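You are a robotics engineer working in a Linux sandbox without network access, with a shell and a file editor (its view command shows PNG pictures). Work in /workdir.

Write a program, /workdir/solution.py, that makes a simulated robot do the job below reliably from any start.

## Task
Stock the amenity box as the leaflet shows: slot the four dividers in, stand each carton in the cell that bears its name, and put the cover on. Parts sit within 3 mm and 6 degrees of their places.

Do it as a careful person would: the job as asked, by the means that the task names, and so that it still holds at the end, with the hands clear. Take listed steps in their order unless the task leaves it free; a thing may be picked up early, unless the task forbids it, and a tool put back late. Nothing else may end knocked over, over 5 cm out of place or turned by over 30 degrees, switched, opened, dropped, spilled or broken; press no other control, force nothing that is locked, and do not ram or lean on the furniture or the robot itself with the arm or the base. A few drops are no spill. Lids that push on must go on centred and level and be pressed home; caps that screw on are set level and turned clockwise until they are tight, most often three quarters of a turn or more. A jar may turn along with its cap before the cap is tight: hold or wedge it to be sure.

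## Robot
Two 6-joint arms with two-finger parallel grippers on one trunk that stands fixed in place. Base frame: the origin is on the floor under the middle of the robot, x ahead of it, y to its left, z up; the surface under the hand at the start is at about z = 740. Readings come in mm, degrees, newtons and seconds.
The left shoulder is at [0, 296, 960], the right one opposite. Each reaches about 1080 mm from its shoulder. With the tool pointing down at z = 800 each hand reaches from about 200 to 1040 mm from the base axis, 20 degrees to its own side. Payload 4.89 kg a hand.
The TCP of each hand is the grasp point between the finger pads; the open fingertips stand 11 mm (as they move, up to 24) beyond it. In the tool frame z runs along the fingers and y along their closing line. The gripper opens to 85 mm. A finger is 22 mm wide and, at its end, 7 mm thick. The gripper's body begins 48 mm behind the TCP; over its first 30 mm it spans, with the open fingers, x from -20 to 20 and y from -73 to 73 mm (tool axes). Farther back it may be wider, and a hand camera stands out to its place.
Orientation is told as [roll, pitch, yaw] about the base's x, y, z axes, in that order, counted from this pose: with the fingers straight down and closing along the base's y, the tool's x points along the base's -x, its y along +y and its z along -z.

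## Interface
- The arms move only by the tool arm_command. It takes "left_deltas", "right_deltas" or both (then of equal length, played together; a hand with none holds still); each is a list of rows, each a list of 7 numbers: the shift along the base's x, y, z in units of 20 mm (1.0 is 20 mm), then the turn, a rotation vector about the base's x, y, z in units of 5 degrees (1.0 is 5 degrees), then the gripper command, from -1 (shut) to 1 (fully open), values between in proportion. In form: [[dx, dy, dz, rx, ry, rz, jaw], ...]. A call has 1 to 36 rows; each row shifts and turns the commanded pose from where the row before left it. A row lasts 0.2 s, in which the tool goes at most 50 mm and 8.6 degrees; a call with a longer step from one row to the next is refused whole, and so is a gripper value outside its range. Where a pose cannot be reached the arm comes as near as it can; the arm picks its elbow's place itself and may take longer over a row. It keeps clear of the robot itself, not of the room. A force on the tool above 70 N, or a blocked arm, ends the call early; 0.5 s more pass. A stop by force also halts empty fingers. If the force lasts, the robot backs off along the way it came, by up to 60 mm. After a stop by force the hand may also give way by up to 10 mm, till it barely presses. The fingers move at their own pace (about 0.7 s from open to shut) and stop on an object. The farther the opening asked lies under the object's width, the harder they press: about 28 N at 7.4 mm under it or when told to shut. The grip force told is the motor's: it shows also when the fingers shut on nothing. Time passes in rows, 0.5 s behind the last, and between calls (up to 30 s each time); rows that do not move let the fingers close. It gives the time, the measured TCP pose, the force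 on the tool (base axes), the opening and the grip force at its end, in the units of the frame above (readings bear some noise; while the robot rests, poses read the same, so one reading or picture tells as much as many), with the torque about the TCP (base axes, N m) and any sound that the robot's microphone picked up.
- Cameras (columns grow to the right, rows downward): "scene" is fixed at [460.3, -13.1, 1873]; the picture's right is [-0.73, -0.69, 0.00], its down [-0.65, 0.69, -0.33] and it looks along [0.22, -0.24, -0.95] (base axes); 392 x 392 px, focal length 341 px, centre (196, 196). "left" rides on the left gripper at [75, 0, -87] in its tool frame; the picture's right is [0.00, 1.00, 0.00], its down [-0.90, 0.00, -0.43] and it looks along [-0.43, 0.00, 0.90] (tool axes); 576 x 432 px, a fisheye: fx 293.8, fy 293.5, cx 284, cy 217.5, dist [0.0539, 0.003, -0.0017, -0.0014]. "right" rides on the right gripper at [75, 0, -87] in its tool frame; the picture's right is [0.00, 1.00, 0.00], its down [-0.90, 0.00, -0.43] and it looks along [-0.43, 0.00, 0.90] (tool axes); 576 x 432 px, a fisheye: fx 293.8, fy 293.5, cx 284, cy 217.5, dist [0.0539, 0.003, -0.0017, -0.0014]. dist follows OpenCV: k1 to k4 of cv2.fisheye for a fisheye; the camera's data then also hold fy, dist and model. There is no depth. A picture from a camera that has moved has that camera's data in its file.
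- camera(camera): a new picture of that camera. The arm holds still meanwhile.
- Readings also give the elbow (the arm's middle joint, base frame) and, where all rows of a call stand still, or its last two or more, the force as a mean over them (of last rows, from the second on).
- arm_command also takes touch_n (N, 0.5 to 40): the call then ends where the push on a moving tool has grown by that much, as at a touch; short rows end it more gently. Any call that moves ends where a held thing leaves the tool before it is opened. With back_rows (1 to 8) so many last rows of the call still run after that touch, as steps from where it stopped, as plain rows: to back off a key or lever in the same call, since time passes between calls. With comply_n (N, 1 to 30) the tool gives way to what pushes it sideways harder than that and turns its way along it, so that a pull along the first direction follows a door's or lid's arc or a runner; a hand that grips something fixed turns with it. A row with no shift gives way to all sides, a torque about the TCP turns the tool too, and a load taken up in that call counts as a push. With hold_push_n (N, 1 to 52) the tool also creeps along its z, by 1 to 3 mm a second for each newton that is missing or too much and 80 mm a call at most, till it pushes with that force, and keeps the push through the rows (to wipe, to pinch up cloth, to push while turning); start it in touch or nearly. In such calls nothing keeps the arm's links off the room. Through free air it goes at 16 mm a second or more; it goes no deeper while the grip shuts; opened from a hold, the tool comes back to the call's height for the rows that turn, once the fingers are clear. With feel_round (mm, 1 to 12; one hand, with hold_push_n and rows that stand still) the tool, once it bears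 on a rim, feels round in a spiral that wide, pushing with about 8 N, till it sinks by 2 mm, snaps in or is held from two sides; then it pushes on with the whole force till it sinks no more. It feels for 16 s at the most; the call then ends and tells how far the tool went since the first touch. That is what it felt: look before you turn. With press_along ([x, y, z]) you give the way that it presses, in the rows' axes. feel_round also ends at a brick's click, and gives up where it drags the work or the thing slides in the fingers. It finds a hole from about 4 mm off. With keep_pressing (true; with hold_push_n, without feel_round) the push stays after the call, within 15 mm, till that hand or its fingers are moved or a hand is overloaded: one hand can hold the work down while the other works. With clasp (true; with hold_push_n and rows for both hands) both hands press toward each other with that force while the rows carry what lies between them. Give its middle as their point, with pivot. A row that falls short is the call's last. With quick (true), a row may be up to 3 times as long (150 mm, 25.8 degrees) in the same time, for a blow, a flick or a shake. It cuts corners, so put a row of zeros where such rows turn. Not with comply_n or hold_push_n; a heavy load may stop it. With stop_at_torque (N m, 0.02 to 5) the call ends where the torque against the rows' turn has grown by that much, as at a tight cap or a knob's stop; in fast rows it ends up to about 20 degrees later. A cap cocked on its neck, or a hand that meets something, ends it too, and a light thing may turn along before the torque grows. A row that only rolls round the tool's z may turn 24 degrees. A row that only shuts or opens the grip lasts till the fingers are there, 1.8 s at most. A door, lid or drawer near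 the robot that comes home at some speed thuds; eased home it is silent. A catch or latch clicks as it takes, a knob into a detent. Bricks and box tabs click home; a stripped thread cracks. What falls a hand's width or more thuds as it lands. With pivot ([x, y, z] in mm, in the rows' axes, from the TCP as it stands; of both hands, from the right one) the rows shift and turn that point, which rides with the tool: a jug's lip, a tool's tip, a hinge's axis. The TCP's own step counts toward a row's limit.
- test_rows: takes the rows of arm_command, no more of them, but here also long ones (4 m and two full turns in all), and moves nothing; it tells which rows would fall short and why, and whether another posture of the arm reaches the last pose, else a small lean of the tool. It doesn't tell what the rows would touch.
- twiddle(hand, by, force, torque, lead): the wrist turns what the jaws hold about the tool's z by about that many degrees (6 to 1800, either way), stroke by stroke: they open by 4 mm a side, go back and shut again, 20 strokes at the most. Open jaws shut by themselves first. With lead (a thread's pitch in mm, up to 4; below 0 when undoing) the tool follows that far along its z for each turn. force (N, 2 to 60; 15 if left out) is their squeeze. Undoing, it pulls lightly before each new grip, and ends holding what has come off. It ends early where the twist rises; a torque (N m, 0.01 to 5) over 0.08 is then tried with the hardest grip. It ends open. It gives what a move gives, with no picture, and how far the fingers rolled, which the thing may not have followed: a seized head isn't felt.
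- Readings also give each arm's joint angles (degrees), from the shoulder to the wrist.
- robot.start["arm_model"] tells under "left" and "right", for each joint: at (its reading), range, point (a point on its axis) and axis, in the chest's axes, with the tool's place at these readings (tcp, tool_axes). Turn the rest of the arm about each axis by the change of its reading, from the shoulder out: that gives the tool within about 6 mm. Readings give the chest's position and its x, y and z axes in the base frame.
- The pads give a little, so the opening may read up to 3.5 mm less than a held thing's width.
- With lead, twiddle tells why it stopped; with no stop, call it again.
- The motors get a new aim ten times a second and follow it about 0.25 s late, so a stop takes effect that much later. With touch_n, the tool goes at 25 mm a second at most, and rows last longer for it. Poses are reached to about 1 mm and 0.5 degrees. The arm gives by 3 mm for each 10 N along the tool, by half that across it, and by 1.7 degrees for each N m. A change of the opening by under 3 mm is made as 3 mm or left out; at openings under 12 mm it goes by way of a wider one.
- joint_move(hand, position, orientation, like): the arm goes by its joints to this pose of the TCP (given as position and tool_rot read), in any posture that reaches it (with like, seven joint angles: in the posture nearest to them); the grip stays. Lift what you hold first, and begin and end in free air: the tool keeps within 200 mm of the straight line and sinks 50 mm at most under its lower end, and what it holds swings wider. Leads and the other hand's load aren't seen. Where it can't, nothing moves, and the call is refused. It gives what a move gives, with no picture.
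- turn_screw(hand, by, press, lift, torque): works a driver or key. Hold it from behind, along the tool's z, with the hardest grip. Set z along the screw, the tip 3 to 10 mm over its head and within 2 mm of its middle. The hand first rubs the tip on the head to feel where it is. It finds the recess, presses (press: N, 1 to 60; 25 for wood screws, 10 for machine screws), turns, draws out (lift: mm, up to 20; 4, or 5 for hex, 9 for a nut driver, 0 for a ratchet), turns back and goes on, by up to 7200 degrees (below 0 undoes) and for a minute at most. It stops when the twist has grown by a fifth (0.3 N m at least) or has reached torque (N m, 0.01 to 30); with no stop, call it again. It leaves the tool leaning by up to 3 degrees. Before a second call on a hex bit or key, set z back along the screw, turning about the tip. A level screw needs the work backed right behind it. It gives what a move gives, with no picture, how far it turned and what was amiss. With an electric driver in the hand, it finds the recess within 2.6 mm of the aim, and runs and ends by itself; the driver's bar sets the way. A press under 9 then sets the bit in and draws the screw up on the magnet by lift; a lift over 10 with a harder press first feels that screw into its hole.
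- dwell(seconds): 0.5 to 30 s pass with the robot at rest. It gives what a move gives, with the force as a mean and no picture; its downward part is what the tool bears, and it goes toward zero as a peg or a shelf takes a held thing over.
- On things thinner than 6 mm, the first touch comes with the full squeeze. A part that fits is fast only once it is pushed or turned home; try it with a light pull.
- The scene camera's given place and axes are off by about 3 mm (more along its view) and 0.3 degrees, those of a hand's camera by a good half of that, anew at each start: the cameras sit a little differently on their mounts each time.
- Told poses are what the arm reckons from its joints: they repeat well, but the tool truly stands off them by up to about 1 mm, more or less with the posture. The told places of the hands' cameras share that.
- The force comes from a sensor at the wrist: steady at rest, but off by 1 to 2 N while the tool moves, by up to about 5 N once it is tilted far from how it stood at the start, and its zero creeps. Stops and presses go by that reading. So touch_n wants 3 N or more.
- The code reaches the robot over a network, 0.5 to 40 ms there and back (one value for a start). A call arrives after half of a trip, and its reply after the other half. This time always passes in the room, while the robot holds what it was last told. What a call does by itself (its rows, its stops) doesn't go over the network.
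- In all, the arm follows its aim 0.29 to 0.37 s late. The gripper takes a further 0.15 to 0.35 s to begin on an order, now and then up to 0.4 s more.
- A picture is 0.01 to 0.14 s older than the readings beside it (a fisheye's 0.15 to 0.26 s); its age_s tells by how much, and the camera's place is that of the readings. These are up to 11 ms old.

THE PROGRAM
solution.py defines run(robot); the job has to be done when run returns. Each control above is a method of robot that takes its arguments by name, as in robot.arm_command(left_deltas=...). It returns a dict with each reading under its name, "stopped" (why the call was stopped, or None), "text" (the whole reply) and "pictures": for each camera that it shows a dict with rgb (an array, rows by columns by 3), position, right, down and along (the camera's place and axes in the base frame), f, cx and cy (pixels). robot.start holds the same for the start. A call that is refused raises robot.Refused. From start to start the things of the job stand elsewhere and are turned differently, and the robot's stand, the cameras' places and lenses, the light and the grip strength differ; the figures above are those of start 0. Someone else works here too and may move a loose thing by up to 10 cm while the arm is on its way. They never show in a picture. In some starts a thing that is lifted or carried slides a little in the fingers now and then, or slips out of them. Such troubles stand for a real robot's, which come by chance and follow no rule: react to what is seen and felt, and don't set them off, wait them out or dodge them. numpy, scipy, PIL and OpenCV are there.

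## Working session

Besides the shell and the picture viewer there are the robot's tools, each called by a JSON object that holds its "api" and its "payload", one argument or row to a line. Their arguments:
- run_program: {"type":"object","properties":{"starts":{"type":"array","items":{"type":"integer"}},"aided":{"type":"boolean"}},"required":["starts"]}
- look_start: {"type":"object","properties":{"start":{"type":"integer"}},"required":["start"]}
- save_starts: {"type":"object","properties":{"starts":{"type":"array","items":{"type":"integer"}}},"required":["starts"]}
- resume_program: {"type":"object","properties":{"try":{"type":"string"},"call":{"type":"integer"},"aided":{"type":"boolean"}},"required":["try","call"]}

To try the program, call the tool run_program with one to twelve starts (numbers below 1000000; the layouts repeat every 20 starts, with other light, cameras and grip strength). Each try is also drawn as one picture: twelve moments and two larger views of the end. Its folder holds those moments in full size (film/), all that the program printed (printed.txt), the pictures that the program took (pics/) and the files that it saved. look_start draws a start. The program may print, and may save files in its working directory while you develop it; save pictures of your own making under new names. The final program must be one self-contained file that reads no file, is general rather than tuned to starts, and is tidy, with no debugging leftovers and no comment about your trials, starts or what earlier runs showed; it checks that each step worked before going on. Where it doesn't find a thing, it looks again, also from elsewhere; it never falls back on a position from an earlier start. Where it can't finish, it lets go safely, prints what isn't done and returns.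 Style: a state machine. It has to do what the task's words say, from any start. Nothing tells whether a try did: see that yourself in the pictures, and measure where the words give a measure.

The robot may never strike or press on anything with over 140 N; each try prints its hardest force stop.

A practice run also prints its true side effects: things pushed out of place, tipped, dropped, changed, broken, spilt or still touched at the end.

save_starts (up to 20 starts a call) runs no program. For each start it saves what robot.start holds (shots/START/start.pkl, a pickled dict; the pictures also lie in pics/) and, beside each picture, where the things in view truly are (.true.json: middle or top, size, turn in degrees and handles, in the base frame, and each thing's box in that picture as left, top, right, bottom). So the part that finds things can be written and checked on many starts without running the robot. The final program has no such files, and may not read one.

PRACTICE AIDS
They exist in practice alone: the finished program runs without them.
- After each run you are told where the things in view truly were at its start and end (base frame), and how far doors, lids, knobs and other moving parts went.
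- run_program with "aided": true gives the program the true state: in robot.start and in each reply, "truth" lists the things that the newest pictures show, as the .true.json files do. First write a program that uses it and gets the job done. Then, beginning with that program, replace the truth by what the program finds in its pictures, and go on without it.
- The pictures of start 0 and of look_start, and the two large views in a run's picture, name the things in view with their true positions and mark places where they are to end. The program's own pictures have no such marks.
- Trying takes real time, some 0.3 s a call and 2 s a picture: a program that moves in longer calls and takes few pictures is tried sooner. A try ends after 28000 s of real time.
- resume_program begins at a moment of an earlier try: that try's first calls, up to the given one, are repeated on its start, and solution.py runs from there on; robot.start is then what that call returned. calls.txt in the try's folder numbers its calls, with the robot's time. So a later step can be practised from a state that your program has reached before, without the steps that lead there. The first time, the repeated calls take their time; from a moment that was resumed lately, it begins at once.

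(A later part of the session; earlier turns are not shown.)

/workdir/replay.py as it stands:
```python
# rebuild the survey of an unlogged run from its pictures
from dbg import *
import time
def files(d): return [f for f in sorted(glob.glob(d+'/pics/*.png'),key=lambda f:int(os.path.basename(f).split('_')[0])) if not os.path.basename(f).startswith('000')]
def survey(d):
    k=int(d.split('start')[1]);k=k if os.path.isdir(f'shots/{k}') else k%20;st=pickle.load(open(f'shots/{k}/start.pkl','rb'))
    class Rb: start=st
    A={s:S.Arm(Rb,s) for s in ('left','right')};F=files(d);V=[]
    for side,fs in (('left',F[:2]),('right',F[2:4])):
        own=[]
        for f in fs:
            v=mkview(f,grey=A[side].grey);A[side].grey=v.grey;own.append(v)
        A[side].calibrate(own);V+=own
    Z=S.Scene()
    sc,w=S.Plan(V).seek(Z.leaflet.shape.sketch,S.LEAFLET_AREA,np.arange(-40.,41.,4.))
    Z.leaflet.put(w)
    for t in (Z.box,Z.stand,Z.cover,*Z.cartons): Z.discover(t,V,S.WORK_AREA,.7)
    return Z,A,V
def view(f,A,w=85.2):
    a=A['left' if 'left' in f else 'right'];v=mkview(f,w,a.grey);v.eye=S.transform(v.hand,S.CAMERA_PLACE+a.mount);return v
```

{"api": "run_program", "payload": {
  "starts": [211,212,213,214,215,216,217,218,219,220]
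}}

```text
start 211: the program ran to its end; ended at 593 s after 290 calls; force stops 0; side effects: none; picture: runs/042_start211/film.png
truly, at the start (base frame, mm): amenity box middle [641.0, -18.0, 755.0], turned -91.0 degrees; long divider middle [696.0, 361.0, 756.0], turned -10.0 degrees; short divider middle [681.0, 279.0, 756.0], turned -10.0 degrees; long divider middle [688.0, 320.0, 756.0], turned -10.0 degrees; short divider middle [673.0, 237.0, 756.0], turned -10.0 degrees; shower cap carton middle [515.0, -284.0, 757.0], turned -65.0 degrees; cotton buds carton middle [499.0, -523.0, 757.0], turned 90.0 degrees; shoe sponge carton middle [568.0, -519.0, 757.0], turned -5.0 degrees; dental kit carton middle [698.0, -309.0, 757.0], turned 85.0 degrees; dental kit carton middle [780.0, -379.0, 757.0], turned 98.0 degrees; comb carton middle [637.0, -336.0, 757.0], turned -100.0 degrees; sewing kit carton middle [428.0, -330.0, 757.0], turned -92.0 degrees; ear plugs carton middle [756.0, -190.0, 757.0], turned 117.0 degrees; hand cream carton middle [546.0, -425.0, 757.0], turned -98.0 degrees; bamboo cover middle [466.0, -60.0, 771.0], turned -91.0 degrees; divider stand middle [685.0, 299.0, 746.0], turned -100.0 degrees
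truly, at the end (base frame, mm): amenity box middle [639.0, -16.0, 755.0], turned -91.0 degrees; long divider middle [621.0, -15.0, 758.0], turned -91.0 degrees; short divider middle [638.0, -102.0, 758.0], turned -1.0 degrees; long divider middle [658.0, -16.0, 758.0], turned -91.0 degrees; short divider middle [641.0, 71.0, 758.0], turned -1.0 degrees; shower cap carton middle [605.0, 106.0, 764.0], turned -91.0 degrees; dental kit carton middle [640.0, -15.0, 764.0], turned 89.0 degrees; dental kit carton middle [602.0, -14.0, 764.0], turned 89.0 degrees; comb carton middle [678.0, -16.0, 764.0], turned -91.0 degrees; sewing kit carton middle [599.0, -136.0, 764.0], turned -91.0 degrees; hand cream carton middle [675.0, -138.0, 764.0], turned -91.0 degrees; bamboo cover middle [639.0, -16.0, 778.0], turned -91.0 degrees; divider stand middle [685.0, 299.0, 746.0], turned -100.0 degrees
Searching for the hand cream carton.
Searching for the ear plugs carton.
The box is stocked and covered.

start 212: the program ran to its end; ended at 555 s after 276 calls; force stops 0; side effects: none; picture: runs/042_start212/film.png
truly, at the start (base frame, mm): amenity box middle [773.0, -7.0, 755.0], turned -89.0 degrees; long divider middle [752.0, 387.0, 756.0], turned 7.0 degrees; short divider middle [763.0, 304.0, 756.0], turned 7.0 degrees; long divider middle [758.0, 346.0, 756.0], turned 7.0 degrees; short divider middle [768.0, 262.0, 756.0], turned 7.0 degrees; shower cap carton middle [647.0, -521.0, 757.0], turned -34.0 degrees; cotton buds carton middle [893.0, -143.0, 757.0], turned 114.0 degrees; shoe sponge carton middle [648.0, -376.0, 757.0], turned -75.0 degrees; dental kit carton middle [732.0, -291.0, 757.0], turned -89.0 degrees; dental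 kit carton middle [1018.0, -324.0, 757.0], turned -114.0 degrees; comb carton middle [844.0, -331.0, 757.0], turned -100.0 degrees; sewing kit carton middle [776.0, -462.0, 757.0], turned -19.0 degrees; ear plugs carton middle [919.0, -287.0, 757.0], turned 89.0 degrees; hand cream carton middle [597.0, -277.0, 757.0], turned -158.0 degrees; bamboo cover middle [597.0, -2.0, 771.0], turned -88.0 degrees; divider stand middle [760.0, 325.0, 746.0], turned -83.0 degrees
truly, at the end (base frame, mm): amenity box middle [771.0, -9.0, 755.0], turned -89.0 degrees; long divider middle [753.0, -9.0, 758.0], turned 91.0 degrees; short divider middle [774.0, -95.0, 758.0], turned 2.0 degrees; long divider middle [790.0, -8.0, 758.0], turned 91.0 degrees; short divider middle [769.0, 78.0, 758.0], turned 1.0 degrees; shoe sponge carton middle [806.0, 114.0, 764.0], turned -89.0 degrees; dental kit carton middle [771.0, -9.0, 764.0], turned -88.0 degrees; dental kit carton middle [734.0, -9.0, 764.0], turned -88.0 degrees; comb carton middle [809.0, -8.0, 764.0], turned -88.0 degrees; sewing kit carton middle [736.0, -131.0, 764.0], turned -88.0 degrees; ear plugs carton middle [774.0, -129.0, 764.0], turned 91.0 degrees; hand cream carton middle [812.0, -128.0, 764.0], turned -88.0 degrees; bamboo cover middle [771.0, -9.0, 778.0], turned -89.0 degrees
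The box is stocked and covered.

start 213: the program ran to its end; ended at 608 s after 307 calls; force stops 0; side effects: none; picture: runs/042_start213/film.png
truly, at the start (base frame, mm): amenity box middle [706.0, -46.0, 755.0], turned -92.0 degrees; long divider middle [732.0, 300.0, 756.0], turned -2.0 degrees; short divider middle [729.0, 216.0, 756.0], turned -2.0 degrees; long divider middle [731.0, 258.0, 756.0], turned -2.0 degrees; short divider middle [728.0, 174.0, 756.0], turned -2.0 degrees; shower cap carton middle [545.0, -489.0, 757.0], turned -109.0 degrees; cotton buds carton middle [427.0, -289.0, 757.0], turned -52.0 degrees; shoe sponge carton middle [841.0, -201.0, 757.0], turned 66.0 degrees; dental kit carton middle [612.0, -344.0, 757.0], turned -87.0 degrees; dental kit carton middle [892.0, -328.0, 757.0], turned -28.0 degrees; comb carton middle [751.0, -389.0, 757.0], turned -67.0 degrees; sewing kit carton middle [496.0, -240.0, 757.0], turned 173.0 degrees; ear plugs carton middle [612.0, -514.0, 757.0], turned -2.0 degrees; hand cream carton middle [477.0, -368.0, 757.0], turned -146.0 degrees; bamboo cover middle [503.0, -22.0, 771.0], turned -93.0 degrees; divider stand middle [730.0, 237.0, 746.0], turned -92.0 degrees
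truly, at the end (base frame, mm): amenity box middle [704.0, -48.0, 755.0], turned -92.0 degrees; long divider middle [686.0, -48.0, 758.0], turned 88.0 degrees; short divider middle [701.0, -135.0, 758.0], turned -2.0 degrees; long divider middle [723.0, -49.0, 758.0], turned 88.0 degrees; short divider middle [708.0, 38.0, 758.0], turned -3.0 degrees; shoe sponge carton middle [745.0, 70.0, 764.0], turned 88.0 degrees; dental kit carton middle [705.0, -48.0, 764.0], turned -92.0 degrees; dental kit carton middle [666.0, -47.0, 764.0], turned -93.0 degrees; comb carton middle [742.0, -50.0, 764.0], turned -92.0 degrees; sewing kit carton middle [661.0, -167.0, 764.0], turned -92.0 degrees; bamboo cover middle [704.0, -48.0, 778.0], turned -93.0 degrees
The second long divider has slipped out of the fingers.
Searching for the second long divider.
Searching for the hand cream carton.
The box is stocked and covered.

start 214: the program ran to its end; ended at 525 s after 274 calls; force stops 0; side effects: none; picture: runs/042_start214/film.png
truly, at the start (base frame, mm): amenity box middle [709.0, 85.0, 755.0], turned 105.0 degrees; long divider middle [658.0, 493.0, 756.0], turned -11.0 degrees; short divider middle [641.0, 410.0, 756.0], turned -11.0 degrees; long divider middle [650.0, 452.0, 756.0], turned -11.0 degrees; short divider middle [633.0, 369.0, 756.0], turned -11.0 degrees; shower cap carton middle [772.0, -338.0, 757.0], turned 171.0 degrees; cotton buds carton middle [752.0, -203.0, 757.0], turned 82.0 degrees; shoe sponge carton middle [484.0, -341.0, 757.0], turned 9.0 degrees; dental kit carton middle [603.0, -209.0, 757.0], turned -68.0 degrees; dental kit carton middle [885.0, -188.0, 757.0], turned -126.0 degrees; comb carton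 middle [696.0, -210.0, 757.0], turned -92.0 degrees; sewing kit carton middle [678.0, -421.0, 757.0], turned -99.0 degrees; ear plugs carton middle [462.0, -149.0, 757.0], turned -43.0 degrees; hand cream carton middle [537.0, -433.0, 757.0], turned 98.0 degrees; bamboo cover middle [491.0, 149.0, 771.0], turned -88.0 degrees; divider stand middle [646.0, 431.0, 746.0], turned -101.0 degrees
truly, at the end (base frame, mm): amenity box middle [708.0, 87.0, 755.0], turned 105.0 degrees; bamboo cover middle [707.0, 87.0, 778.0], turned -75.0 degrees; divider stand middle [646.0, 431.0, 746.0], turned -102.0 degrees
The box is stocked and covered.

start 215: the program ran to its end; ended at 695 s after 372 calls; force stops 0; side effects: none; picture: runs/042_start215/film.png
truly, at the start (base frame, mm): amenity box middle [645.0, 15.0, 755.0], turned -89.0 degrees; long divider middle [682.0, 355.0, 756.0], turned 10.0 degrees; short divider middle [697.0, 272.0, 756.0], turned 10.0 degrees; long divider middle [689.0, 314.0, 756.0], turned 10.0 degrees; short divider middle [704.0, 231.0, 756.0], turned 10.0 degrees; shower cap carton middle [527.0, -459.0, 757.0], turned 176.0 degrees; cotton buds carton middle [545.0, -311.0, 757.0], turned 153.0 degrees; shoe sponge carton middle [485.0, -198.0, 757.0], turned -149.0 degrees; dental kit carton middle [879.0, -293.0, 757.0], turned 136.0 degrees; dental kit carton middle [749.0, -320.0, 757.0], turned -109.0 degrees; comb carton middle [637.0, -300.0, 757.0], turned -98.0 degrees; sewing kit carton middle [410.0, -281.0, 757.0], turned -57.0 degrees; ear plugs carton middle [779.0, -93.0, 757.0], turned -69.0 degrees; hand cream carton middle [395.0, -432.0, 757.0], turned 123.0 degrees; bamboo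 cover middle [466.0, 33.0, 771.0], turned -94.0 degrees; divider stand middle [693.0, 293.0, 746.0], turned -80.0 degrees
truly, at the end (base frame, mm): amenity box middle [643.0, 13.0, 755.0], turned -89.0 degrees; long divider middle [625.0, 13.0, 758.0], turned 91.0 degrees; short divider middle [646.0, -73.0, 758.0], turned 1.0 degrees; long divider middle [662.0, 13.0, 758.0], turned 91.0 degrees; short divider middle [642.0, 99.0, 758.0], turned 1.0 degrees; cotton buds carton middle [641.0, 133.0, 764.0], turned 92.0 degrees; shoe sponge carton middle [678.0, 134.0, 764.0], turned -88.0 degrees; dental kit carton middle [643.0, 14.0, 764.0], turned -89.0 degrees; comb carton middle [680.0, 14.0, 764.0], turned -88.0 degrees; ear plugs carton middle [646.0, -106.0, 764.0], turned -89.0 degrees; bamboo cover middle [642.0, 13.0, 778.0], turned -89.0 degrees; divider stand middle [693.0, 293.0, 746.0], turned -80.0 degrees
The sewing kit carton has slipped out of the fingers.
Searching for the sewing kit carton.
Searching for the sewing kit carton.
The box is stocked and covered.

start 216: the program ran to its end; ended at 624 s after 318 calls; force stops 0; side effects: none; picture: runs/042_start216/film.png
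truly, at the start (base frame, mm): amenity box middle [763.0, 80.0, 755.0], turned -77.0 degrees; long divider middle [715.0, 497.0, 756.0], turned 9.0 degrees; short divider middle [728.0, 414.0, 756.0], turned 9.0 degrees; long divider middle [722.0, 455.0, 756.0], turned 9.0 degrees; short divider middle [734.0, 372.0, 756.0], turned 9.0 degrees; shower cap carton middle [685.0, -146.0, 757.0], turned -112.0 degrees; cotton buds carton middle [668.0, -332.0, 757.0], turned 50.0 degrees; shoe sponge carton middle [548.0, -124.0, 757.0], turned -61.0 degrees; dental kit carton middle [598.0, -280.0, 757.0], turned 90.0 degrees; dental kit carton middle [909.0, -220.0, 757.0], turned 126.0 degrees; comb carton middle [755.0, -227.0, 757.0], turned -88.0 degrees; sewing kit carton middle [588.0, -420.0, 757.0], turned -98.0 degrees; ear plugs carton middle [516.0, -376.0, 757.0], turned -6.0 degrees; hand cream carton middle [529.0, -221.0, 757.0], turned 165.0 degrees; bamboo cover middle [560.0, 102.0, 771.0], turned -86.0 degrees
truly, at the end (base frame, mm): amenity box middle [760.0, 82.0, 755.0], turned -77.0 degrees; bamboo cover middle [760.0, 82.0, 778.0], turned -77.0 degrees; divider stand middle [725.0, 435.0, 746.0], turned -81.0 degrees
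The box is stocked and covered.

start 217: the program ran to its end; ended at 621 s after 316 calls; force stops 0; side effects: none; picture: runs/042_start217/film.png
truly, at the start (base frame, mm): amenity box middle [729.0, -40.0, 755.0], turned -93.0 degrees; long divider middle [626.0, 332.0, 756.0], turned 19.0 degrees; short divider middle [654.0, 253.0, 756.0], turned 19.0 degrees; long divider middle [640.0, 293.0, 756.0], turned 19.0 degrees; short divider middle [668.0, 213.0, 756.0], turned 19.0 degrees; shower cap carton middle [490.0, -248.0, 757.0], turned -31.0 degrees; cotton buds carton middle [487.0, -426.0, 757.0], turned -58.0 degrees; shoe sponge carton middle [687.0, -558.0, 757.0], turned -8.0 degrees; dental kit carton middle [654.0, -320.0, 757.0], turned 94.0 degrees; dental kit carton middle [776.0, -385.0, 757.0], turned 109.0 degrees; comb carton middle [711.0, -349.0, 757.0], turned -90.0 degrees; sewing kit carton middle [584.0, -388.0, 757.0], turned 10.0 degrees; ear plugs carton middle [637.0, -453.0, 757.0], turned 65.0 degrees; hand cream carton middle [568.0, -486.0, 757.0], turned -2.0 degrees; bamboo cover middle [550.0, -21.0, 771.0], turned -85.0 degrees; divider stand middle [647.0, 273.0, 746.0], turned -71.0 degrees
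truly, at the end (base frame, mm): amenity box middle [727.0, -42.0, 755.0], turned -94.0 degrees; long divider middle [709.0, -41.0, 758.0], turned 86.0 degrees; short divider middle [722.0, -128.0, 758.0], turned -3.0 degrees; long divider middle [746.0, -43.0, 758.0], turned 86.0 degrees; short divider middle [733.0, 44.0, 758.0], turned -4.0 degrees; shower cap carton middle [696.0, 80.0, 764.0], turned -93.0 degrees; dental kit carton middle [727.0, -43.0, 764.0], turned 87.0 degrees; dental kit carton middle [689.0, -39.0, 764.0], turned 86.0 degrees; comb carton middle [765.0, -46.0, 764.0], turned -93.0 degrees; sewing kit carton middle [682.0, -161.0, 764.0], turned 86.0 degrees; ear plugs carton middle [720.0, -163.0, 764.0], turned 87.0 degrees; bamboo cover middle [727.0, -43.0, 778.0], turned -93.0 degrees; divider stand middle [647.0, 273.0, 746.0], turned -71.0 degrees
The box is stocked and covered.

start 218: the program ran to its end; ended at 565 s after 282 calls; force stops 0; side effects: none; picture: runs/042_start218/film.png
truly, at the start (base frame, mm): amenity box middle [769.0, -112.0, 755.0], turned -89.0 degrees; long divider middle [760.0, 277.0, 756.0], turned -18.0 degrees; short divider middle [734.0, 197.0, 756.0], turned -18.0 degrees; long divider middle [747.0, 237.0, 756.0], turned -18.0 degrees; short divider middle [721.0, 158.0, 756.0], turned -18.0 degrees; shower cap carton middle [607.0, -383.0, 757.0], turned -107.0 degrees; cotton buds carton middle [543.0, -446.0, 757.0], turned -122.0 degrees; shoe sponge carton middle [780.0, -592.0, 757.0], turned -56.0 degrees; dental kit carton middle [710.0, -412.0, 757.0], turned -120.0 degrees; dental kit carton middle [907.0, -472.0, 757.0], turned 41.0 degrees; comb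 carton middle [793.0, -427.0, 757.0], turned -87.0 degrees; sewing kit carton middle [587.0, -536.0, 757.0], turned -164.0 degrees; ear plugs carton middle [901.0, -113.0, 757.0], turned 28.0 degrees; hand cream carton middle [635.0, -622.0, 757.0], turned 132.0 degrees; bamboo cover middle [597.0, -91.0, 771.0], turned -92.0 degrees; divider stand middle [740.0, 217.0, 746.0], turned -108.0 degrees
truly, at the end (base frame, mm): amenity box middle [770.0, -110.0, 755.0], turned -89.0 degrees; long divider middle [751.0, -110.0, 758.0], turned -89.0 degrees; short divider middle [772.0, -196.0, 758.0], turned 1.0 degrees; long divider middle [788.0, -109.0, 758.0], turned -89.0 degrees; short divider middle [767.0, -23.0, 758.0], turned 1.0 degrees; dental kit carton middle [769.0, -109.0, 764.0], turned -89.0 degrees; dental kit carton middle [732.0, -110.0, 764.0], turned 91.0 degrees; comb carton middle [808.0, -108.0, 764.0], turned -88.0 degrees; ear plugs carton middle [773.0, -230.0, 764.0], turned 91.0 degrees; bamboo cover middle [769.0, -109.0, 778.0], turned -88.0 degrees
The box is stocked and covered.

start 219: the program ran to its end; ended at 554 s after 303 calls; force stops 0; side effects: none; picture: runs/042_start219/film.png
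truly, at the start (base frame, mm): amenity box middle [763.0, -58.0, 755.0], turned -96.0 degrees; long divider middle [764.0, 357.0, 756.0], turned 25.0 degrees; short divider middle [800.0, 280.0, 756.0], turned 25.0 degrees; long divider middle [782.0, 319.0, 756.0], turned 25.0 degrees; short divider middle [817.0, 242.0, 756.0], turned 25.0 degrees; shower cap carton middle [753.0, -508.0, 757.0], turned 13.0 degrees; cotton buds carton middle [510.0, -355.0, 757.0], turned -20.0 degrees; shoe sponge carton middle [698.0, -596.0, 757.0], turned 13.0 degrees; dental kit carton middle [593.0, -349.0, 757.0], turned -99.0 degrees; dental kit carton middle [848.0, -400.0, 757.0], turned -90.0 degrees; comb carton middle [747.0, -388.0, 757.0], turned -85.0 degrees; sewing kit carton middle [657.0, -446.0, 757.0], turned -77.0 degrees; ear plugs carton middle [493.0, -492.0, 757.0], turned 112.0 degrees; hand cream carton middle [843.0, -278.0, 757.0], turned 26.0 degrees; bamboo cover middle [565.0, -52.0, 771.0], turned -94.0 degrees
truly, at the end (base frame, mm): amenity box middle [761.0, -60.0, 755.0], turned -96.0 degrees; long divider middle [743.0, -58.0, 758.0], turned 84.0 degrees; short divider middle [753.0, -145.0, 758.0], turned -6.0 degrees; long divider middle [780.0, -62.0, 758.0], turned 84.0 degrees; short divider middle [770.0, 26.0, 758.0], turned -6.0 degrees; shower cap carton middle [735.0, 64.0, 764.0], turned 84.0 degrees; dental kit carton middle [762.0, -58.0, 764.0], turned -95.0 degrees; dental kit carton middle [724.0, -55.0, 764.0], turned -96.0 degrees; comb carton middle [799.0, -63.0, 764.0], turned -96.0 degrees; sewing kit carton middle [712.0, -176.0, 764.0], turned -96.0 degrees; hand cream carton middle [787.0, -184.0, 764.0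], turned 84.0 degrees; bamboo cover middle [761.0, -60.0, 778.0], turned -96.0 degrees
The cover has slipped out of the fingers.
Searching for the cover.
Searching for the cover.
The box is stocked and covered.

start 220: the program ran to its end; ended at 547 s after 282 calls; force stops 0; side effects: none; picture: runs/042_start220/film.png
truly, at the start (base frame, mm): amenity box middle [786.0, -70.0, 755.0], turned -89.0 degrees; long divider middle [727.0, 268.0, 756.0], turned -15.0 degrees; short divider middle [706.0, 187.0, 756.0], turned -15.0 degrees; long divider middle [716.0, 227.0, 756.0], turned -15.0 degrees; short divider middle [695.0, 146.0, 756.0], turned -15.0 degrees; shower cap carton middle [928.0, -334.0, 757.0], turned 20.0 degrees; cotton buds carton middle [552.0, -454.0, 757.0], turned 68.0 degrees; shoe sponge carton middle [782.0, -510.0, 757.0], turned -4.0 degrees; dental kit carton middle [742.0, -368.0, 757.0], turned -83.0 degrees; dental kit carton middle [965.0, -454.0, 757.0], turned -178.0 degrees; comb carton middle [829.0, -368.0, 757.0], turned -99.0 degrees; sewing kit carton middle [591.0, -376.0, 757.0], turned -24.0 degrees; ear plugs carton middle [709.0, -538.0, 757.0], turned -93.0 degrees; hand cream carton middle [675.0, -391.0, 757.0], turned 45.0 degrees; bamboo cover middle [603.0, -120.0, 771.0], turned 85.0 degrees; divider stand middle [711.0, 207.0, 746.0], turned -105.0 degrees
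truly, at the end (base frame, mm): amenity box middle [784.0, -69.0, 755.0], turned -89.0 degrees; long divider middle [765.0, -69.0, 758.0], turned -89.0 degrees; short divider middle [786.0, -155.0, 758.0], turned 2.0 degrees; long divider middle [802.0, -68.0, 758.0], turned -89.0 degrees; short divider middle [783.0, 18.0, 758.0], turned 1.0 degrees; shower cap carton middle [744.0, 51.0, 764.0], turned 91.0 degrees; shoe sponge carton middle [818.0, 54.0, 764.0], turned -89.0 degrees; dental kit carton middle [783.0, -68.0, 764.0], turned -89.0 degrees; dental kit carton middle [745.0, -69.0, 764.0], turned 91.0 degrees; comb carton middle [822.0, -68.0, 764.0], turned -89.0 degrees; hand cream carton middle [825.0, -189.0, 764.0], turned 91.0 degrees; bamboo cover middle [784.0, -69.0, 778.0], turned 91.0 degrees
Searching for the ear plugs carton.
The box is stocked and covered.
```

```bash
cd /workdir; time python verify.py 042 2>&1 | tail -15
```

```text
042_start211 cartons off 1.1 1.0 0.8 1.0 0.7 0.9 1.8 0.6 1.4 | worst 1.8 mm 0.5 deg, least support 0.81
042_start212 cartons off 1.2 1.9 1.6 0.9 0.4 0.8 1.8 0.7 1.6 | worst 1.9 mm 0.3 deg, least support 0.78
042_start213 cartons off 1.9 0.8 0.8 1.1 0.8 1.5 1.0 1.6 1.7 | worst 1.9 mm 0.2 deg, least support 0.72
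042_start214 cartons off 0.8 1.6 0.9 0.6 0.3 1.6 1.2 1.5 1.4 | worst 1.6 mm 0.5 deg, least support 0.80
042_start215 cartons off 0.9 0.6 1.1 0.3 1.0 1.7 1.0 1.2 1.1 | worst 1.7 mm 0.4 deg, least support 0.75
042_start216 cartons off 2.1 0.1 1.8 0.2 0.5 0.3 1.5 0.6 1.7 | worst 2.1 mm 0.7 deg, least support 0.76
042_start217 cartons off 1.4 0.7 1.7 1.3 1.0 1.9 1.6 1.4 1.0 | worst 1.9 mm 0.6 deg, least support 0.79
042_start218 cartons off 0.8 0.6 1.1 1.1 0.3 1.0 1.1 1.1 0.8 | worst 1.1 mm 0.4 deg, least support 0.87
042_start219 cartons off 1.1 0.5 1.2 0.8 0.8 1.2 1.9 1.1 0.8 | worst 1.9 mm 0.5 deg, least support 0.76
042_start220 cartons off 1.0 1.2 1.2 1.6 0.9 1.7 1.6 1.0 1.1 | worst 1.7 mm 0.4 deg, least support 0.86
real	1m17.478s
user	2m25.602s
sys	0m1.614s
```

View /workdir/v/m.png

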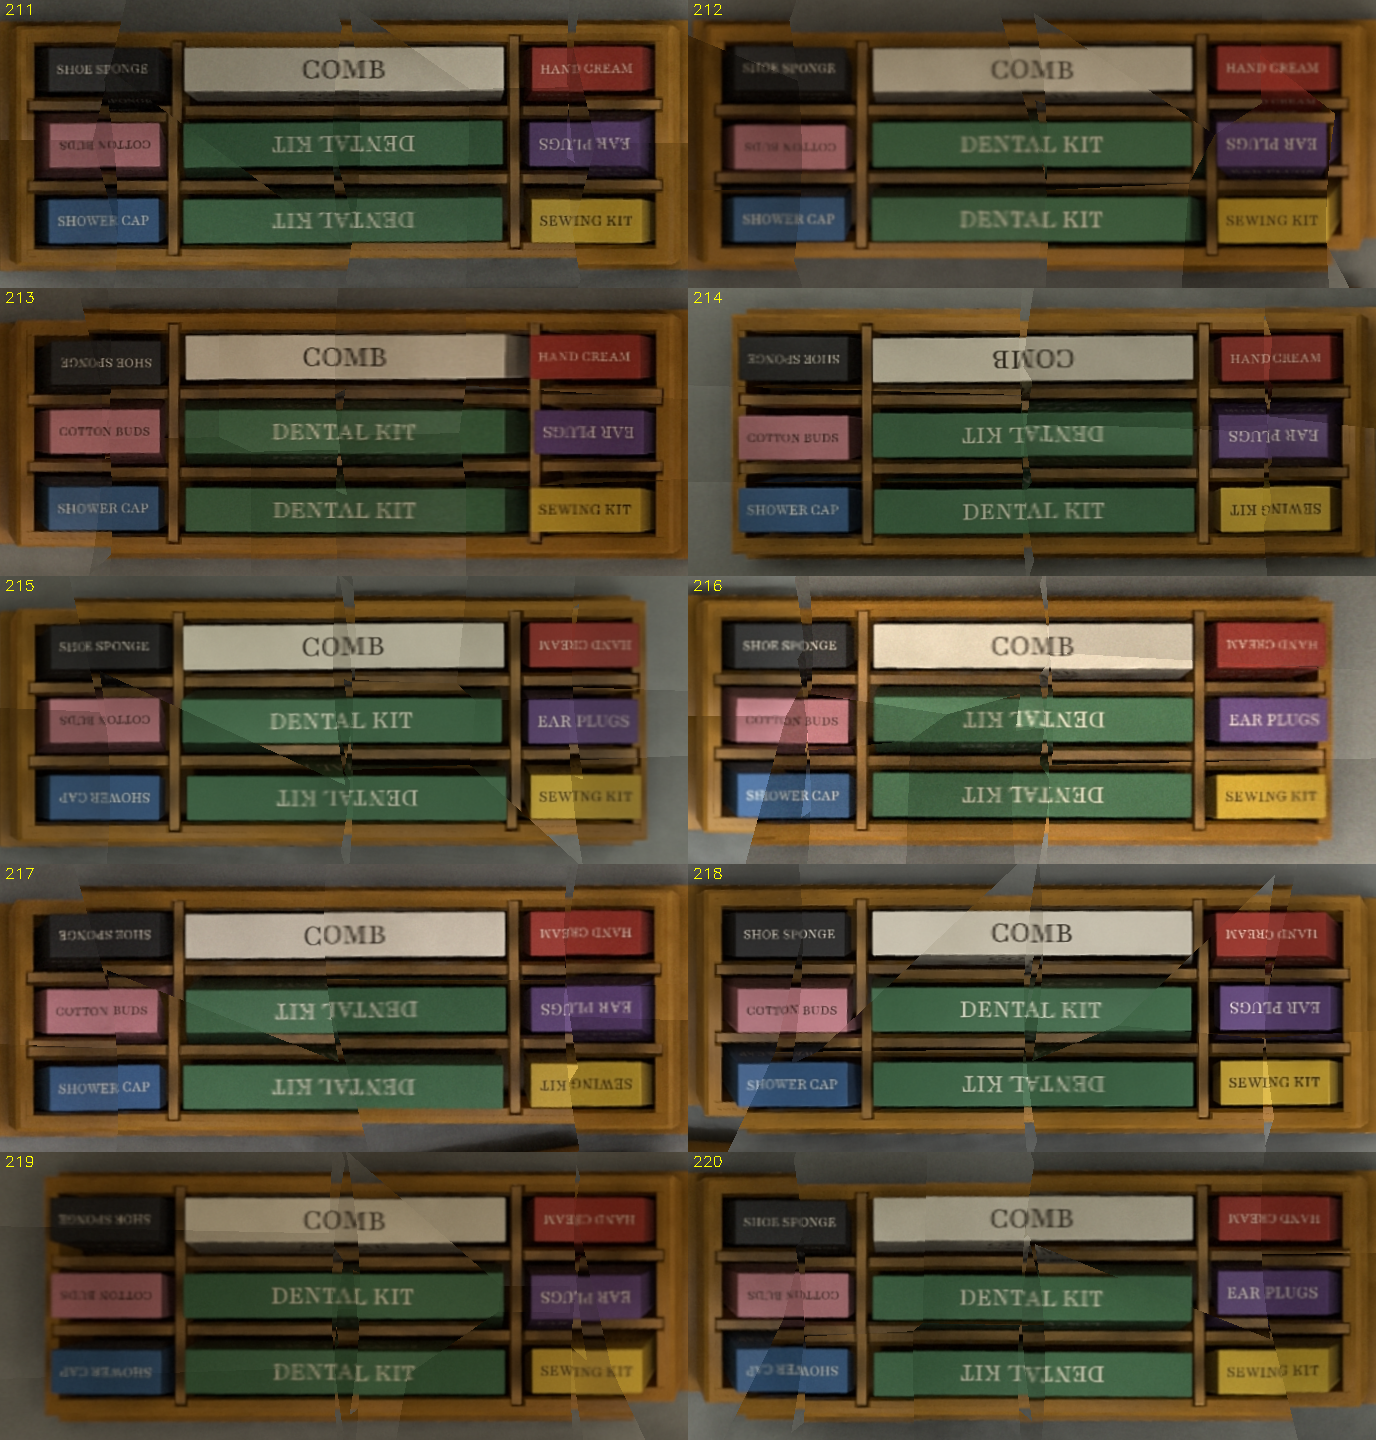

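```bash
cd /workdir; cmp solution.py final_candidate_2.py
```

```text
(no output)
```

{"api": "run_program", "payload": {
  "starts": [221,222,223,224,225,226,227,228,229,230]
}}

```text
start 221: the program ran to its end; ended at 578 s after 294 calls; force stops 0; side effects: none; picture: runs/043_start221/film.png
truly, at the start (base frame, mm): amenity box middle [712.0, 101.0, 755.0], turned 78.0 degrees; long divider middle [641.0, 449.0, 756.0], turned 9.0 degrees; short divider middle [655.0, 366.0, 756.0], turned 9.0 degrees; long divider middle [648.0, 407.0, 756.0], turned 9.0 degrees; short divider middle [662.0, 324.0, 756.0], turned 9.0 degrees; shower cap carton middle [566.0, -214.0, 757.0], turned -6.0 degrees; cotton buds carton middle [573.0, -316.0, 757.0], turned 42.0 degrees; shoe sponge carton middle [695.0, -369.0, 757.0], turned 174.0 degrees; dental kit carton middle [492.0, -202.0, 757.0], turned -93.0 degrees; dental kit carton middle [819.0, -254.0, 757.0], turned 32.0 degrees; comb carton middle [689.0, -224.0, 757.0], turned -97.0 degrees; sewing kit carton middle [587.0, -415.0, 757.0], turned 145.0 degrees; ear plugs carton middle [554.0, -121.0, 757.0], turned -31.0 degrees; hand cream carton middle [501.0, -335.0, 757.0], turned 115.0 degrees; bamboo cover middle [511.0, 101.0, 771.0], turned -90.0 degrees; divider stand middle [652.0, 387.0, 746.0], turned -81.0 degrees
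truly, at the end (base frame, mm): amenity box middle [710.0, 99.0, 755.0], turned 78.0 degrees; bamboo cover middle [709.0, 98.0, 778.0], turned -102.0 degrees; divider stand middle [651.0, 386.0, 746.0], turned -80.0 degrees
The box is stocked and covered.

start 222: the program ran to its end; ended at 607 s after 306 calls; force stops 0; side effects: none; picture: runs/043_start222/film.png
truly, at the start (base frame, mm): amenity box middle [780.0, -91.0, 755.0], turned -91.0 degrees; long divider middle [714.0, 292.0, 756.0], turned 14.0 degrees; short divider middle [734.0, 210.0, 756.0], turned 14.0 degrees; long divider middle [724.0, 251.0, 756.0], turned 14.0 degrees; short divider middle [744.0, 169.0, 756.0], turned 14.0 degrees; shower cap carton middle [997.0, -355.0, 757.0], turned -77.0 degrees; cotton buds carton middle [534.0, -423.0, 757.0], turned -30.0 degrees; shoe sponge carton middle [644.0, -520.0, 757.0], turned -75.0 degrees; dental kit carton middle [722.0, -368.0, 757.0], turned -81.0 degrees; dental kit carton middle [890.0, -431.0, 757.0], turned -99.0 degrees; comb carton middle [816.0, -385.0, 757.0], turned -90.0 degrees; sewing kit carton middle [605.0, -445.0, 757.0], turned 95.0 degrees; ear plugs carton middle [556.0, -316.0, 757.0], turned 176.0 degrees; hand cream carton middle [726.0, -539.0, 757.0], turned -173.0 degrees; bamboo cover middle [614.0, -99.0, 771.0], turned -91.0 degrees; divider stand middle [729.0, 231.0, 746.0], turned -76.0 degrees
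truly, at the end (base frame, mm): amenity box middle [778.0, -88.0, 755.0], turned -90.0 degrees; long divider middle [759.0, -88.0, 758.0], turned -90.0 degrees; short divider middle [777.0, -175.0, 758.0], turned 0.0 degrees; long divider middle [796.0, -89.0, 758.0], turned -91.0 degrees; short divider middle [779.0, -2.0, 758.0], turned -1.0 degrees; dental kit carton middle [777.0, -89.0, 764.0], turned -91.0 degrees; dental kit carton middle [740.0, -87.0, 764.0], turned -90.0 degrees; comb carton middle [816.0, -88.0, 764.0], turned -90.0 degrees; hand cream carton middle [814.0, -209.0, 764.0], turned -91.0 degrees; bamboo cover middle [777.0, -89.0, 778.0], turned -91.0 degrees
Searching for the dental kit carton.
The box is stocked and covered.

start 223: the program ran to its end; ended at 578 s after 281 calls; force stops 0; side effects: none; picture: runs/043_start223/film.png
truly, at the start (base frame, mm): amenity box middle [590.0, -50.0, 755.0], turned -90.0 degrees; long divider middle [500.0, 303.0, 756.0], turned -2.0 degrees; short divider middle [497.0, 219.0, 756.0], turned -2.0 degrees; long divider middle [498.0, 261.0, 756.0], turned -2.0 degrees; short divider middle [496.0, 177.0, 756.0], turned -2.0 degrees; shower cap carton middle [627.0, -250.0, 757.0], turned -9.0 degrees; cotton buds carton middle [360.0, -480.0, 757.0], turned 4.0 degrees; shoe sponge carton middle [394.0, -389.0, 757.0], turned -76.0 degrees; dental kit carton middle [404.0, -278.0, 757.0], turned -6.0 degrees; dental kit carton middle [722.0, -143.0, 757.0], turned 86.0 degrees; comb carton middle [553.0, -367.0, 757.0], turned 33.0 degrees; sewing kit carton middle [438.0, -519.0, 757.0], turned -103.0 degrees; ear plugs carton middle [743.0, -288.0, 757.0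], turned 2.0 degrees; hand cream carton middle [733.0, -474.0, 757.0], turned 49.0 degrees; bamboo cover middle [422.0, -31.0, 771.0], turned -95.0 degrees; divider stand middle [498.0, 240.0, 746.0], turned -92.0 degrees
truly, at the end (base frame, mm): amenity box middle [588.0, -48.0, 755.0], turned -90.0 degrees; long divider middle [569.0, -48.0, 758.0], turned -90.0 degrees; short divider middle [588.0, -135.0, 758.0], turned 0.0 degrees; long divider middle [607.0, -48.0, 758.0], turned -90.0 degrees; short divider middle [588.0, 38.0, 758.0], turned 0.0 degrees; shower cap carton middle [550.0, 72.0, 764.0], turned -90.0 degrees; dental kit carton middle [587.0, -49.0, 764.0], turned -90.0 degrees; dental kit carton middle [549.0, -48.0, 764.0], turned 90.0 degrees; comb carton middle [626.0, -48.0, 764.0], turned 90.0 degrees; ear plugs carton middle [588.0, -169.0, 764.0], turned 90.0 degrees; hand cream carton middle [626.0, -169.0, 764.0], turned 90.0 degrees; bamboo cover middle [588.0, -49.0, 778.0], turned -90.0 degrees; divider stand middle [498.0, 238.0, 746.0], turned -92.0 degrees
Searching for the shoe sponge carton.
The box is stocked and covered.

start 224: the program ran to its end; ended at 592 s after 292 calls; force stops 0; side effects: none; picture: runs/043_start224/film.png
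truly, at the start (base frame, mm): amenity box middle [794.0, -4.0, 755.0], turned -91.0 degrees; long divider middle [675.0, 353.0, 756.0], turned 23.0 degrees; short divider middle [707.0, 275.0, 756.0], turned 23.0 degrees; long divider middle [691.0, 314.0, 756.0], turned 23.0 degrees; short divider middle [723.0, 237.0, 756.0], turned 23.0 degrees; shower cap carton middle [608.0, -255.0, 757.0], turned 82.0 degrees; cotton buds carton middle [966.0, -247.0, 757.0], turned -87.0 degrees; shoe sponge carton middle [674.0, -255.0, 757.0], turned -90.0 degrees; dental kit carton middle [949.0, -394.0, 757.0], turned -59.0 degrees; dental kit carton middle [851.0, -409.0, 757.0], turned 100.0 degrees; comb carton middle [910.0, -83.0, 757.0], turned 92.0 degrees; sewing kit carton middle [642.0, -360.0, 757.0], turned 144.0 degrees; ear plugs carton middle [753.0, -411.0, 757.0], turned 113.0 degrees; hand cream carton middle [667.0, -547.0, 757.0], turned -141.0 degrees; bamboo cover middle [602.0, 1.0, 771.0], turned -94.0 degrees; divider stand middle [699.0, 295.0, 746.0], turned -67.0 degrees
truly, at the end (base frame, mm): amenity box middle [792.0, -6.0, 755.0], turned -91.0 degrees; long divider middle [775.0, -6.0, 758.0], turned 89.0 degrees; short divider middle [791.0, -92.0, 758.0], turned -1.0 degrees; long divider middle [812.0, -6.0, 758.0], turned 89.0 degrees; short divider middle [795.0, 80.0, 758.0], turned -2.0 degrees; shower cap carton middle [757.0, 114.0, 764.0], turned 89.0 degrees; cotton buds carton middle [794.0, 114.0, 764.0], turned -91.0 degrees; shoe sponge carton middle [833.0, 113.0, 764.0], turned -91.0 degrees; dental kit carton middle [755.0, -5.0, 764.0], turned -91.0 degrees; dental kit carton middle [793.0, -6.0, 764.0], turned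 89.0 degrees; comb carton middle [830.0, -7.0, 764.0], turned 89.0 degrees; bamboo cover middle [791.0, -6.0, 778.0], turned -91.0 degrees; divider stand middle [699.0, 295.0, 746.0], turned -68.0 degrees
The box is stocked and covered.

start 225: the program ran to its end; ended at 595 s after 299 calls; force stops 0; side effects: none; picture: runs/043_start225/film.png
truly, at the start (base frame, mm): amenity box middle [739.0, 92.0, 755.0], turned -93.0 degrees; long divider middle [778.0, 515.0, 756.0], turned 3.0 degrees; short divider middle [782.0, 431.0, 756.0], turned 3.0 degrees; long divider middle [780.0, 473.0, 756.0], turned 3.0 degrees; short divider middle [784.0, 389.0, 756.0], turned 3.0 degrees; shower cap carton middle [869.0, 12.0, 757.0], turned -164.0 degrees; cotton buds carton middle [577.0, -324.0, 757.0], turned -78.0 degrees; shoe sponge carton middle [560.0, -435.0, 757.0], turned 60.0 degrees; dental kit carton middle [738.0, -405.0, 757.0], turned 53.0 degrees; dental kit carton middle [881.0, -224.0, 757.0], turned 82.0 degrees; comb carton middle [742.0, -244.0, 757.0], turned -170.0 degrees; sewing kit carton middle [504.0, -309.0, 757.0], turned -148.0 degrees; ear plugs carton middle [594.0, -203.0, 757.0], turned -43.0 degrees; hand cream carton middle [484.0, -116.0, 757.0], turned -72.0 degrees; bamboo cover middle [535.0, 171.0, 771.0], turned -90.0 degrees; divider stand middle [781.0, 452.0, 746.0], turned -87.0 degrees
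truly, at the end (base frame, mm): amenity box middle [736.0, 90.0, 755.0], turned -93.0 degrees; bamboo cover middle [734.0, 90.0, 778.0], turned -93.0 degrees
Searching for the comb carton.
The box is stocked and covered.

start 226: the program ran to its end; ended at 571 s after 288 calls; force stops 0; side effects: none; picture: runs/043_start226/film.png
truly, at the start (base frame, mm): amenity box middle [759.0, 74.0, 755.0], turned 102.0 degrees; long divider middle [754.0, 466.0, 756.0], turned -9.0 degrees; short divider middle [740.0, 383.0, 756.0], turned -9.0 degrees; long divider middle [747.0, 424.0, 756.0], turned -9.0 degrees; short divider middle [733.0, 341.0, 756.0], turned -9.0 degrees; shower cap carton middle [662.0, -397.0, 757.0], turned 125.0 degrees; cotton buds carton middle [522.0, -452.0, 757.0], turned -111.0 degrees; shoe sponge carton middle [512.0, -304.0, 757.0], turned 21.0 degrees; dental kit carton middle [968.0, -210.0, 757.0], turned -104.0 degrees; dental kit carton middle [748.0, -190.0, 757.0], turned 47.0 degrees; comb carton middle [754.0, -387.0, 757.0], turned -69.0 degrees; sewing kit carton middle [595.0, -138.0, 757.0], turned -164.0 degrees; ear plugs carton middle [600.0, -326.0, 757.0], turned -78.0 degrees; hand cream carton middle [604.0, -205.0, 757.0], turned 39.0 degrees; bamboo cover middle [543.0, 89.0, 771.0], turned -89.0 degrees
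truly, at the end (base frame, mm): amenity box middle [757.0, 76.0, 755.0], turned 102.0 degrees; bamboo cover middle [756.0, 76.0, 778.0], turned -77.0 degrees; divider stand middle [743.0, 403.0, 746.0], turned -99.0 degrees
The box is stocked and covered.

start 227: the program ran to its end; ended at 664 s after 343 calls; force stops 0; side effects: none; picture: runs/043_start227/film.png
truly, at the start (base frame, mm): amenity box middle [603.0, 128.0, 755.0], turned -97.0 degrees; long divider middle [563.0, 514.0, 756.0], turned -7.0 degrees; short divider middle [553.0, 430.0, 756.0], turned -7.0 degrees; long divider middle [558.0, 472.0, 756.0], turned -7.0 degrees; short divider middle [548.0, 389.0, 756.0], turned -7.0 degrees; shower cap carton middle [363.0, -161.0, 757.0], turned 149.0 degrees; cotton buds carton middle [505.0, -216.0, 757.0], turned -59.0 degrees; shoe sponge carton middle [615.0, -396.0, 757.0], turned 89.0 degrees; dental kit carton middle [752.0, -267.0, 757.0], turned -75.0 degrees; dental kit carton middle [640.0, -181.0, 757.0], turned -89.0 degrees; comb carton middle [582.0, -166.0, 757.0], turned -95.0 degrees; sewing kit carton middle [394.0, -324.0, 757.0], turned 72.0 degrees; ear plugs carton middle [532.0, -335.0, 757.0], turned 24.0 degrees; hand cream carton middle [440.0, -212.0, 757.0], turned -76.0 degrees; bamboo cover middle [393.0, 86.0, 771.0], turned -93.0 degrees; leaflet middle [885.0, 191.0, 873.0], turned -84.0 degrees
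truly, at the end (base frame, mm): amenity box middle [601.0, 127.0, 755.0], turned -97.0 degrees; bamboo cover middle [600.0, 127.0, 778.0], turned -97.0 degrees; divider stand middle [555.0, 451.0, 746.0], turned -97.0 degrees
The first short divider has slipped out of the fingers.
Searching for the first short divider.
Searching for the first short divider.
The hand cream carton has slipped out of the fingers.
Searching for the hand cream carton.
The box is stocked and covered.

start 228: the program ran to its end; ended at 697 s after 347 calls; force stops 0; side effects: none; picture: runs/043_start228/film.png
truly, at the start (base frame, mm): amenity box middle [707.0, -63.0, 755.0], turned 82.0 degrees; long divider middle [744.0, 307.0, 756.0], turned -2.0 degrees; short divider middle [741.0, 223.0, 756.0], turned -2.0 degrees; long divider middle [743.0, 265.0, 756.0], turned -2.0 degrees; short divider middle [740.0, 181.0, 756.0], turned -2.0 degrees; shower cap carton middle [463.0, -284.0, 757.0], turned -101.0 degrees; cotton buds carton middle [554.0, -285.0, 757.0], turned -104.0 degrees; shoe sponge carton middle [558.0, -397.0, 757.0], turned 146.0 degrees; dental kit carton middle [707.0, -393.0, 757.0], turned -2.0 degrees; dental kit carton middle [796.0, -309.0, 757.0], turned 167.0 degrees; comb carton middle [680.0, -533.0, 757.0], turned 23.0 degrees; sewing kit carton middle [556.0, -475.0, 757.0], turned 149.0 degrees; ear plugs carton middle [653.0, -309.0, 757.0], turned 74.0 degrees; hand cream carton middle [446.0, -451.0, 757.0], turned -81.0 degrees; bamboo cover middle [514.0, -24.0, 771.0], turned -94.0 degrees; divider stand middle [742.0, 244.0, 746.0], turned -92.0 degrees
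truly, at the end (base frame, mm): amenity box middle [705.0, -64.0, 755.0], turned 82.0 degrees; long divider middle [723.0, -67.0, 758.0], turned 82.0 degrees; short divider middle [717.0, 22.0, 758.0], turned -8.0 degrees; long divider middle [687.0, -62.0, 758.0], turned 82.0 degrees; short divider middle [693.0, -150.0, 758.0], turned -8.0 degrees; shower cap carton middle [725.0, -190.0, 764.0], turned -98.0 degrees; cotton buds carton middle [689.0, -184.0, 764.0], turned -98.0 degrees; dental kit carton middle [705.0, -64.0, 764.0], turned 82.0 degrees; dental kit carton middle [742.0, -69.0, 764.0], turned -98.0 degrees; comb carton middle [667.0, -60.0, 764.0], turned 82.0 degrees; sewing kit carton middle [758.0, 51.0, 764.0], turned -98.0 degrees; ear plugs carton middle [722.0, 56.0, 764.0], turned 83.0 degrees; hand cream carton middle [684.0, 59.0, 764.0], turned -98.0 degrees; bamboo cover middle [704.0, -64.0, 778.0], turned -98.0 degrees
The box is stocked and covered.

start 229: the program ran to its end; ended at 563 s after 295 calls; force stops 0; side effects: none; picture: runs/043_start229/film.png
truly, at the start (base frame, mm): amenity box middle [633.0, 8.0, 755.0], turned -88.0 degrees; long divider middle [583.0, 364.0, 756.0], turned -3.0 degrees; short divider middle [578.0, 280.0, 756.0], turned -3.0 degrees; long divider middle [581.0, 322.0, 756.0], turned -3.0 degrees; short divider middle [576.0, 238.0, 756.0], turned -3.0 degrees; shower cap carton middle [467.0, -331.0, 757.0], turned -73.0 degrees; cotton buds carton middle [383.0, -314.0, 757.0], turned 153.0 degrees; shoe sponge carton middle [421.0, -423.0, 757.0], turned 31.0 degrees; dental kit carton middle [543.0, -282.0, 757.0], turned -89.0 degrees; dental kit carton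 middle [685.0, -349.0, 757.0], turned -69.0 degrees; comb carton middle [599.0, -281.0, 757.0], turned -85.0 degrees; sewing kit carton middle [538.0, -457.0, 757.0], turned 160.0 degrees; ear plugs carton middle [506.0, -151.0, 757.0], turned -102.0 degrees; hand cream carton middle [422.0, -484.0, 757.0], turned 168.0 degrees; bamboo cover middle [395.0, -16.0, 771.0], turned -87.0 degrees; divider stand middle [580.0, 301.0, 746.0], turned -93.0 degrees
truly, at the end (base frame, mm): amenity box middle [631.0, 10.0, 755.0], turned -88.0 degrees; long divider middle [612.0, 9.0, 758.0], turned -88.0 degrees; short divider middle [634.0, -77.0, 758.0], turned 2.0 degrees; long divider middle [649.0, 10.0, 758.0], turned -88.0 degrees; short divider middle [629.0, 96.0, 758.0], turned 1.0 degrees; shower cap carton middle [589.0, 129.0, 764.0], turned -88.0 degrees; dental kit carton middle [593.0, 9.0, 764.0], turned -88.0 degrees; dental kit carton middle [631.0, 9.0, 764.0], turned -88.0 degrees; comb carton middle [669.0, 11.0, 764.0], turned -88.0 degrees; ear plugs carton middle [634.0, -110.0, 764.0], turned -88.0 degrees; bamboo cover middle [630.0, 10.0, 778.0], turned -88.0 degrees; divider stand middle [580.0, 301.0, 746.0], turned -93.0 degrees
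Searching for the dental kit carton.
The box is stocked and covered.

start 230: the program ran to its end; ended at 556 s after 279 calls; force stops 0; side effects: none; picture: runs/043_start230/film.png
truly, at the start (base frame, mm): amenity box middle [695.0, 51.0, 755.0], turned -85.0 degrees; long divider middle [585.0, 442.0, 756.0], turned -28.0 degrees; short divider middle [545.0, 368.0, 756.0], turned -28.0 degrees; long divider middle [565.0, 405.0, 756.0], turned -28.0 degrees; short divider middle [525.0, 331.0, 756.0], turned -28.0 degrees; shower cap carton middle [554.0, -102.0, 757.0], turned -81.0 degrees; cotton buds carton middle [443.0, -172.0, 757.0], turned 167.0 degrees; shoe sponge carton middle [467.0, -476.0, 757.0], turned -156.0 degrees; dental kit carton middle [872.0, -232.0, 757.0], turned -138.0 degrees; dental kit carton middle [770.0, -222.0, 757.0], turned -89.0 degrees; comb carton middle [464.0, -240.0, 757.0], turned 18.0 degrees; sewing kit carton middle [572.0, -327.0, 757.0], turned -117.0 degrees; ear plugs carton middle [606.0, -171.0, 757.0], turned 20.0 degrees; hand cream carton middle [388.0, -326.0, 757.0], turned -142.0 degrees; bamboo cover middle [450.0, 39.0, 771.0], turned -92.0 degrees; divider stand middle [555.0, 386.0, 746.0], turned -118.0 degrees
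truly, at the end (base frame, mm): amenity box middle [693.0, 53.0, 755.0], turned -84.0 degrees; long divider middle [674.0, 51.0, 758.0], turned -84.0 degrees; short divider middle [701.0, -33.0, 758.0], turned 6.0 degrees; long divider middle [711.0, 55.0, 758.0], turned -85.0 degrees; short divider middle [685.0, 139.0, 758.0], turned 5.0 degrees; shower cap carton middle [643.0, 169.0, 764.0], turned -85.0 degrees; dental kit carton middle [693.0, 53.0, 764.0], turned -85.0 degrees; dental kit carton middle [655.0, 48.0, 764.0], turned -84.0 degrees; comb carton middle [730.0, 56.0, 764.0], turned -85.0 degrees; ear plugs carton middle [704.0, -66.0, 764.0], turned -84.0 degrees; bamboo cover middle [692.0, 53.0, 778.0], turned -84.0 degrees; divider stand middle [555.0, 386.0, 746.0], turned -119.0 degrees
The box is stocked and covered.
```

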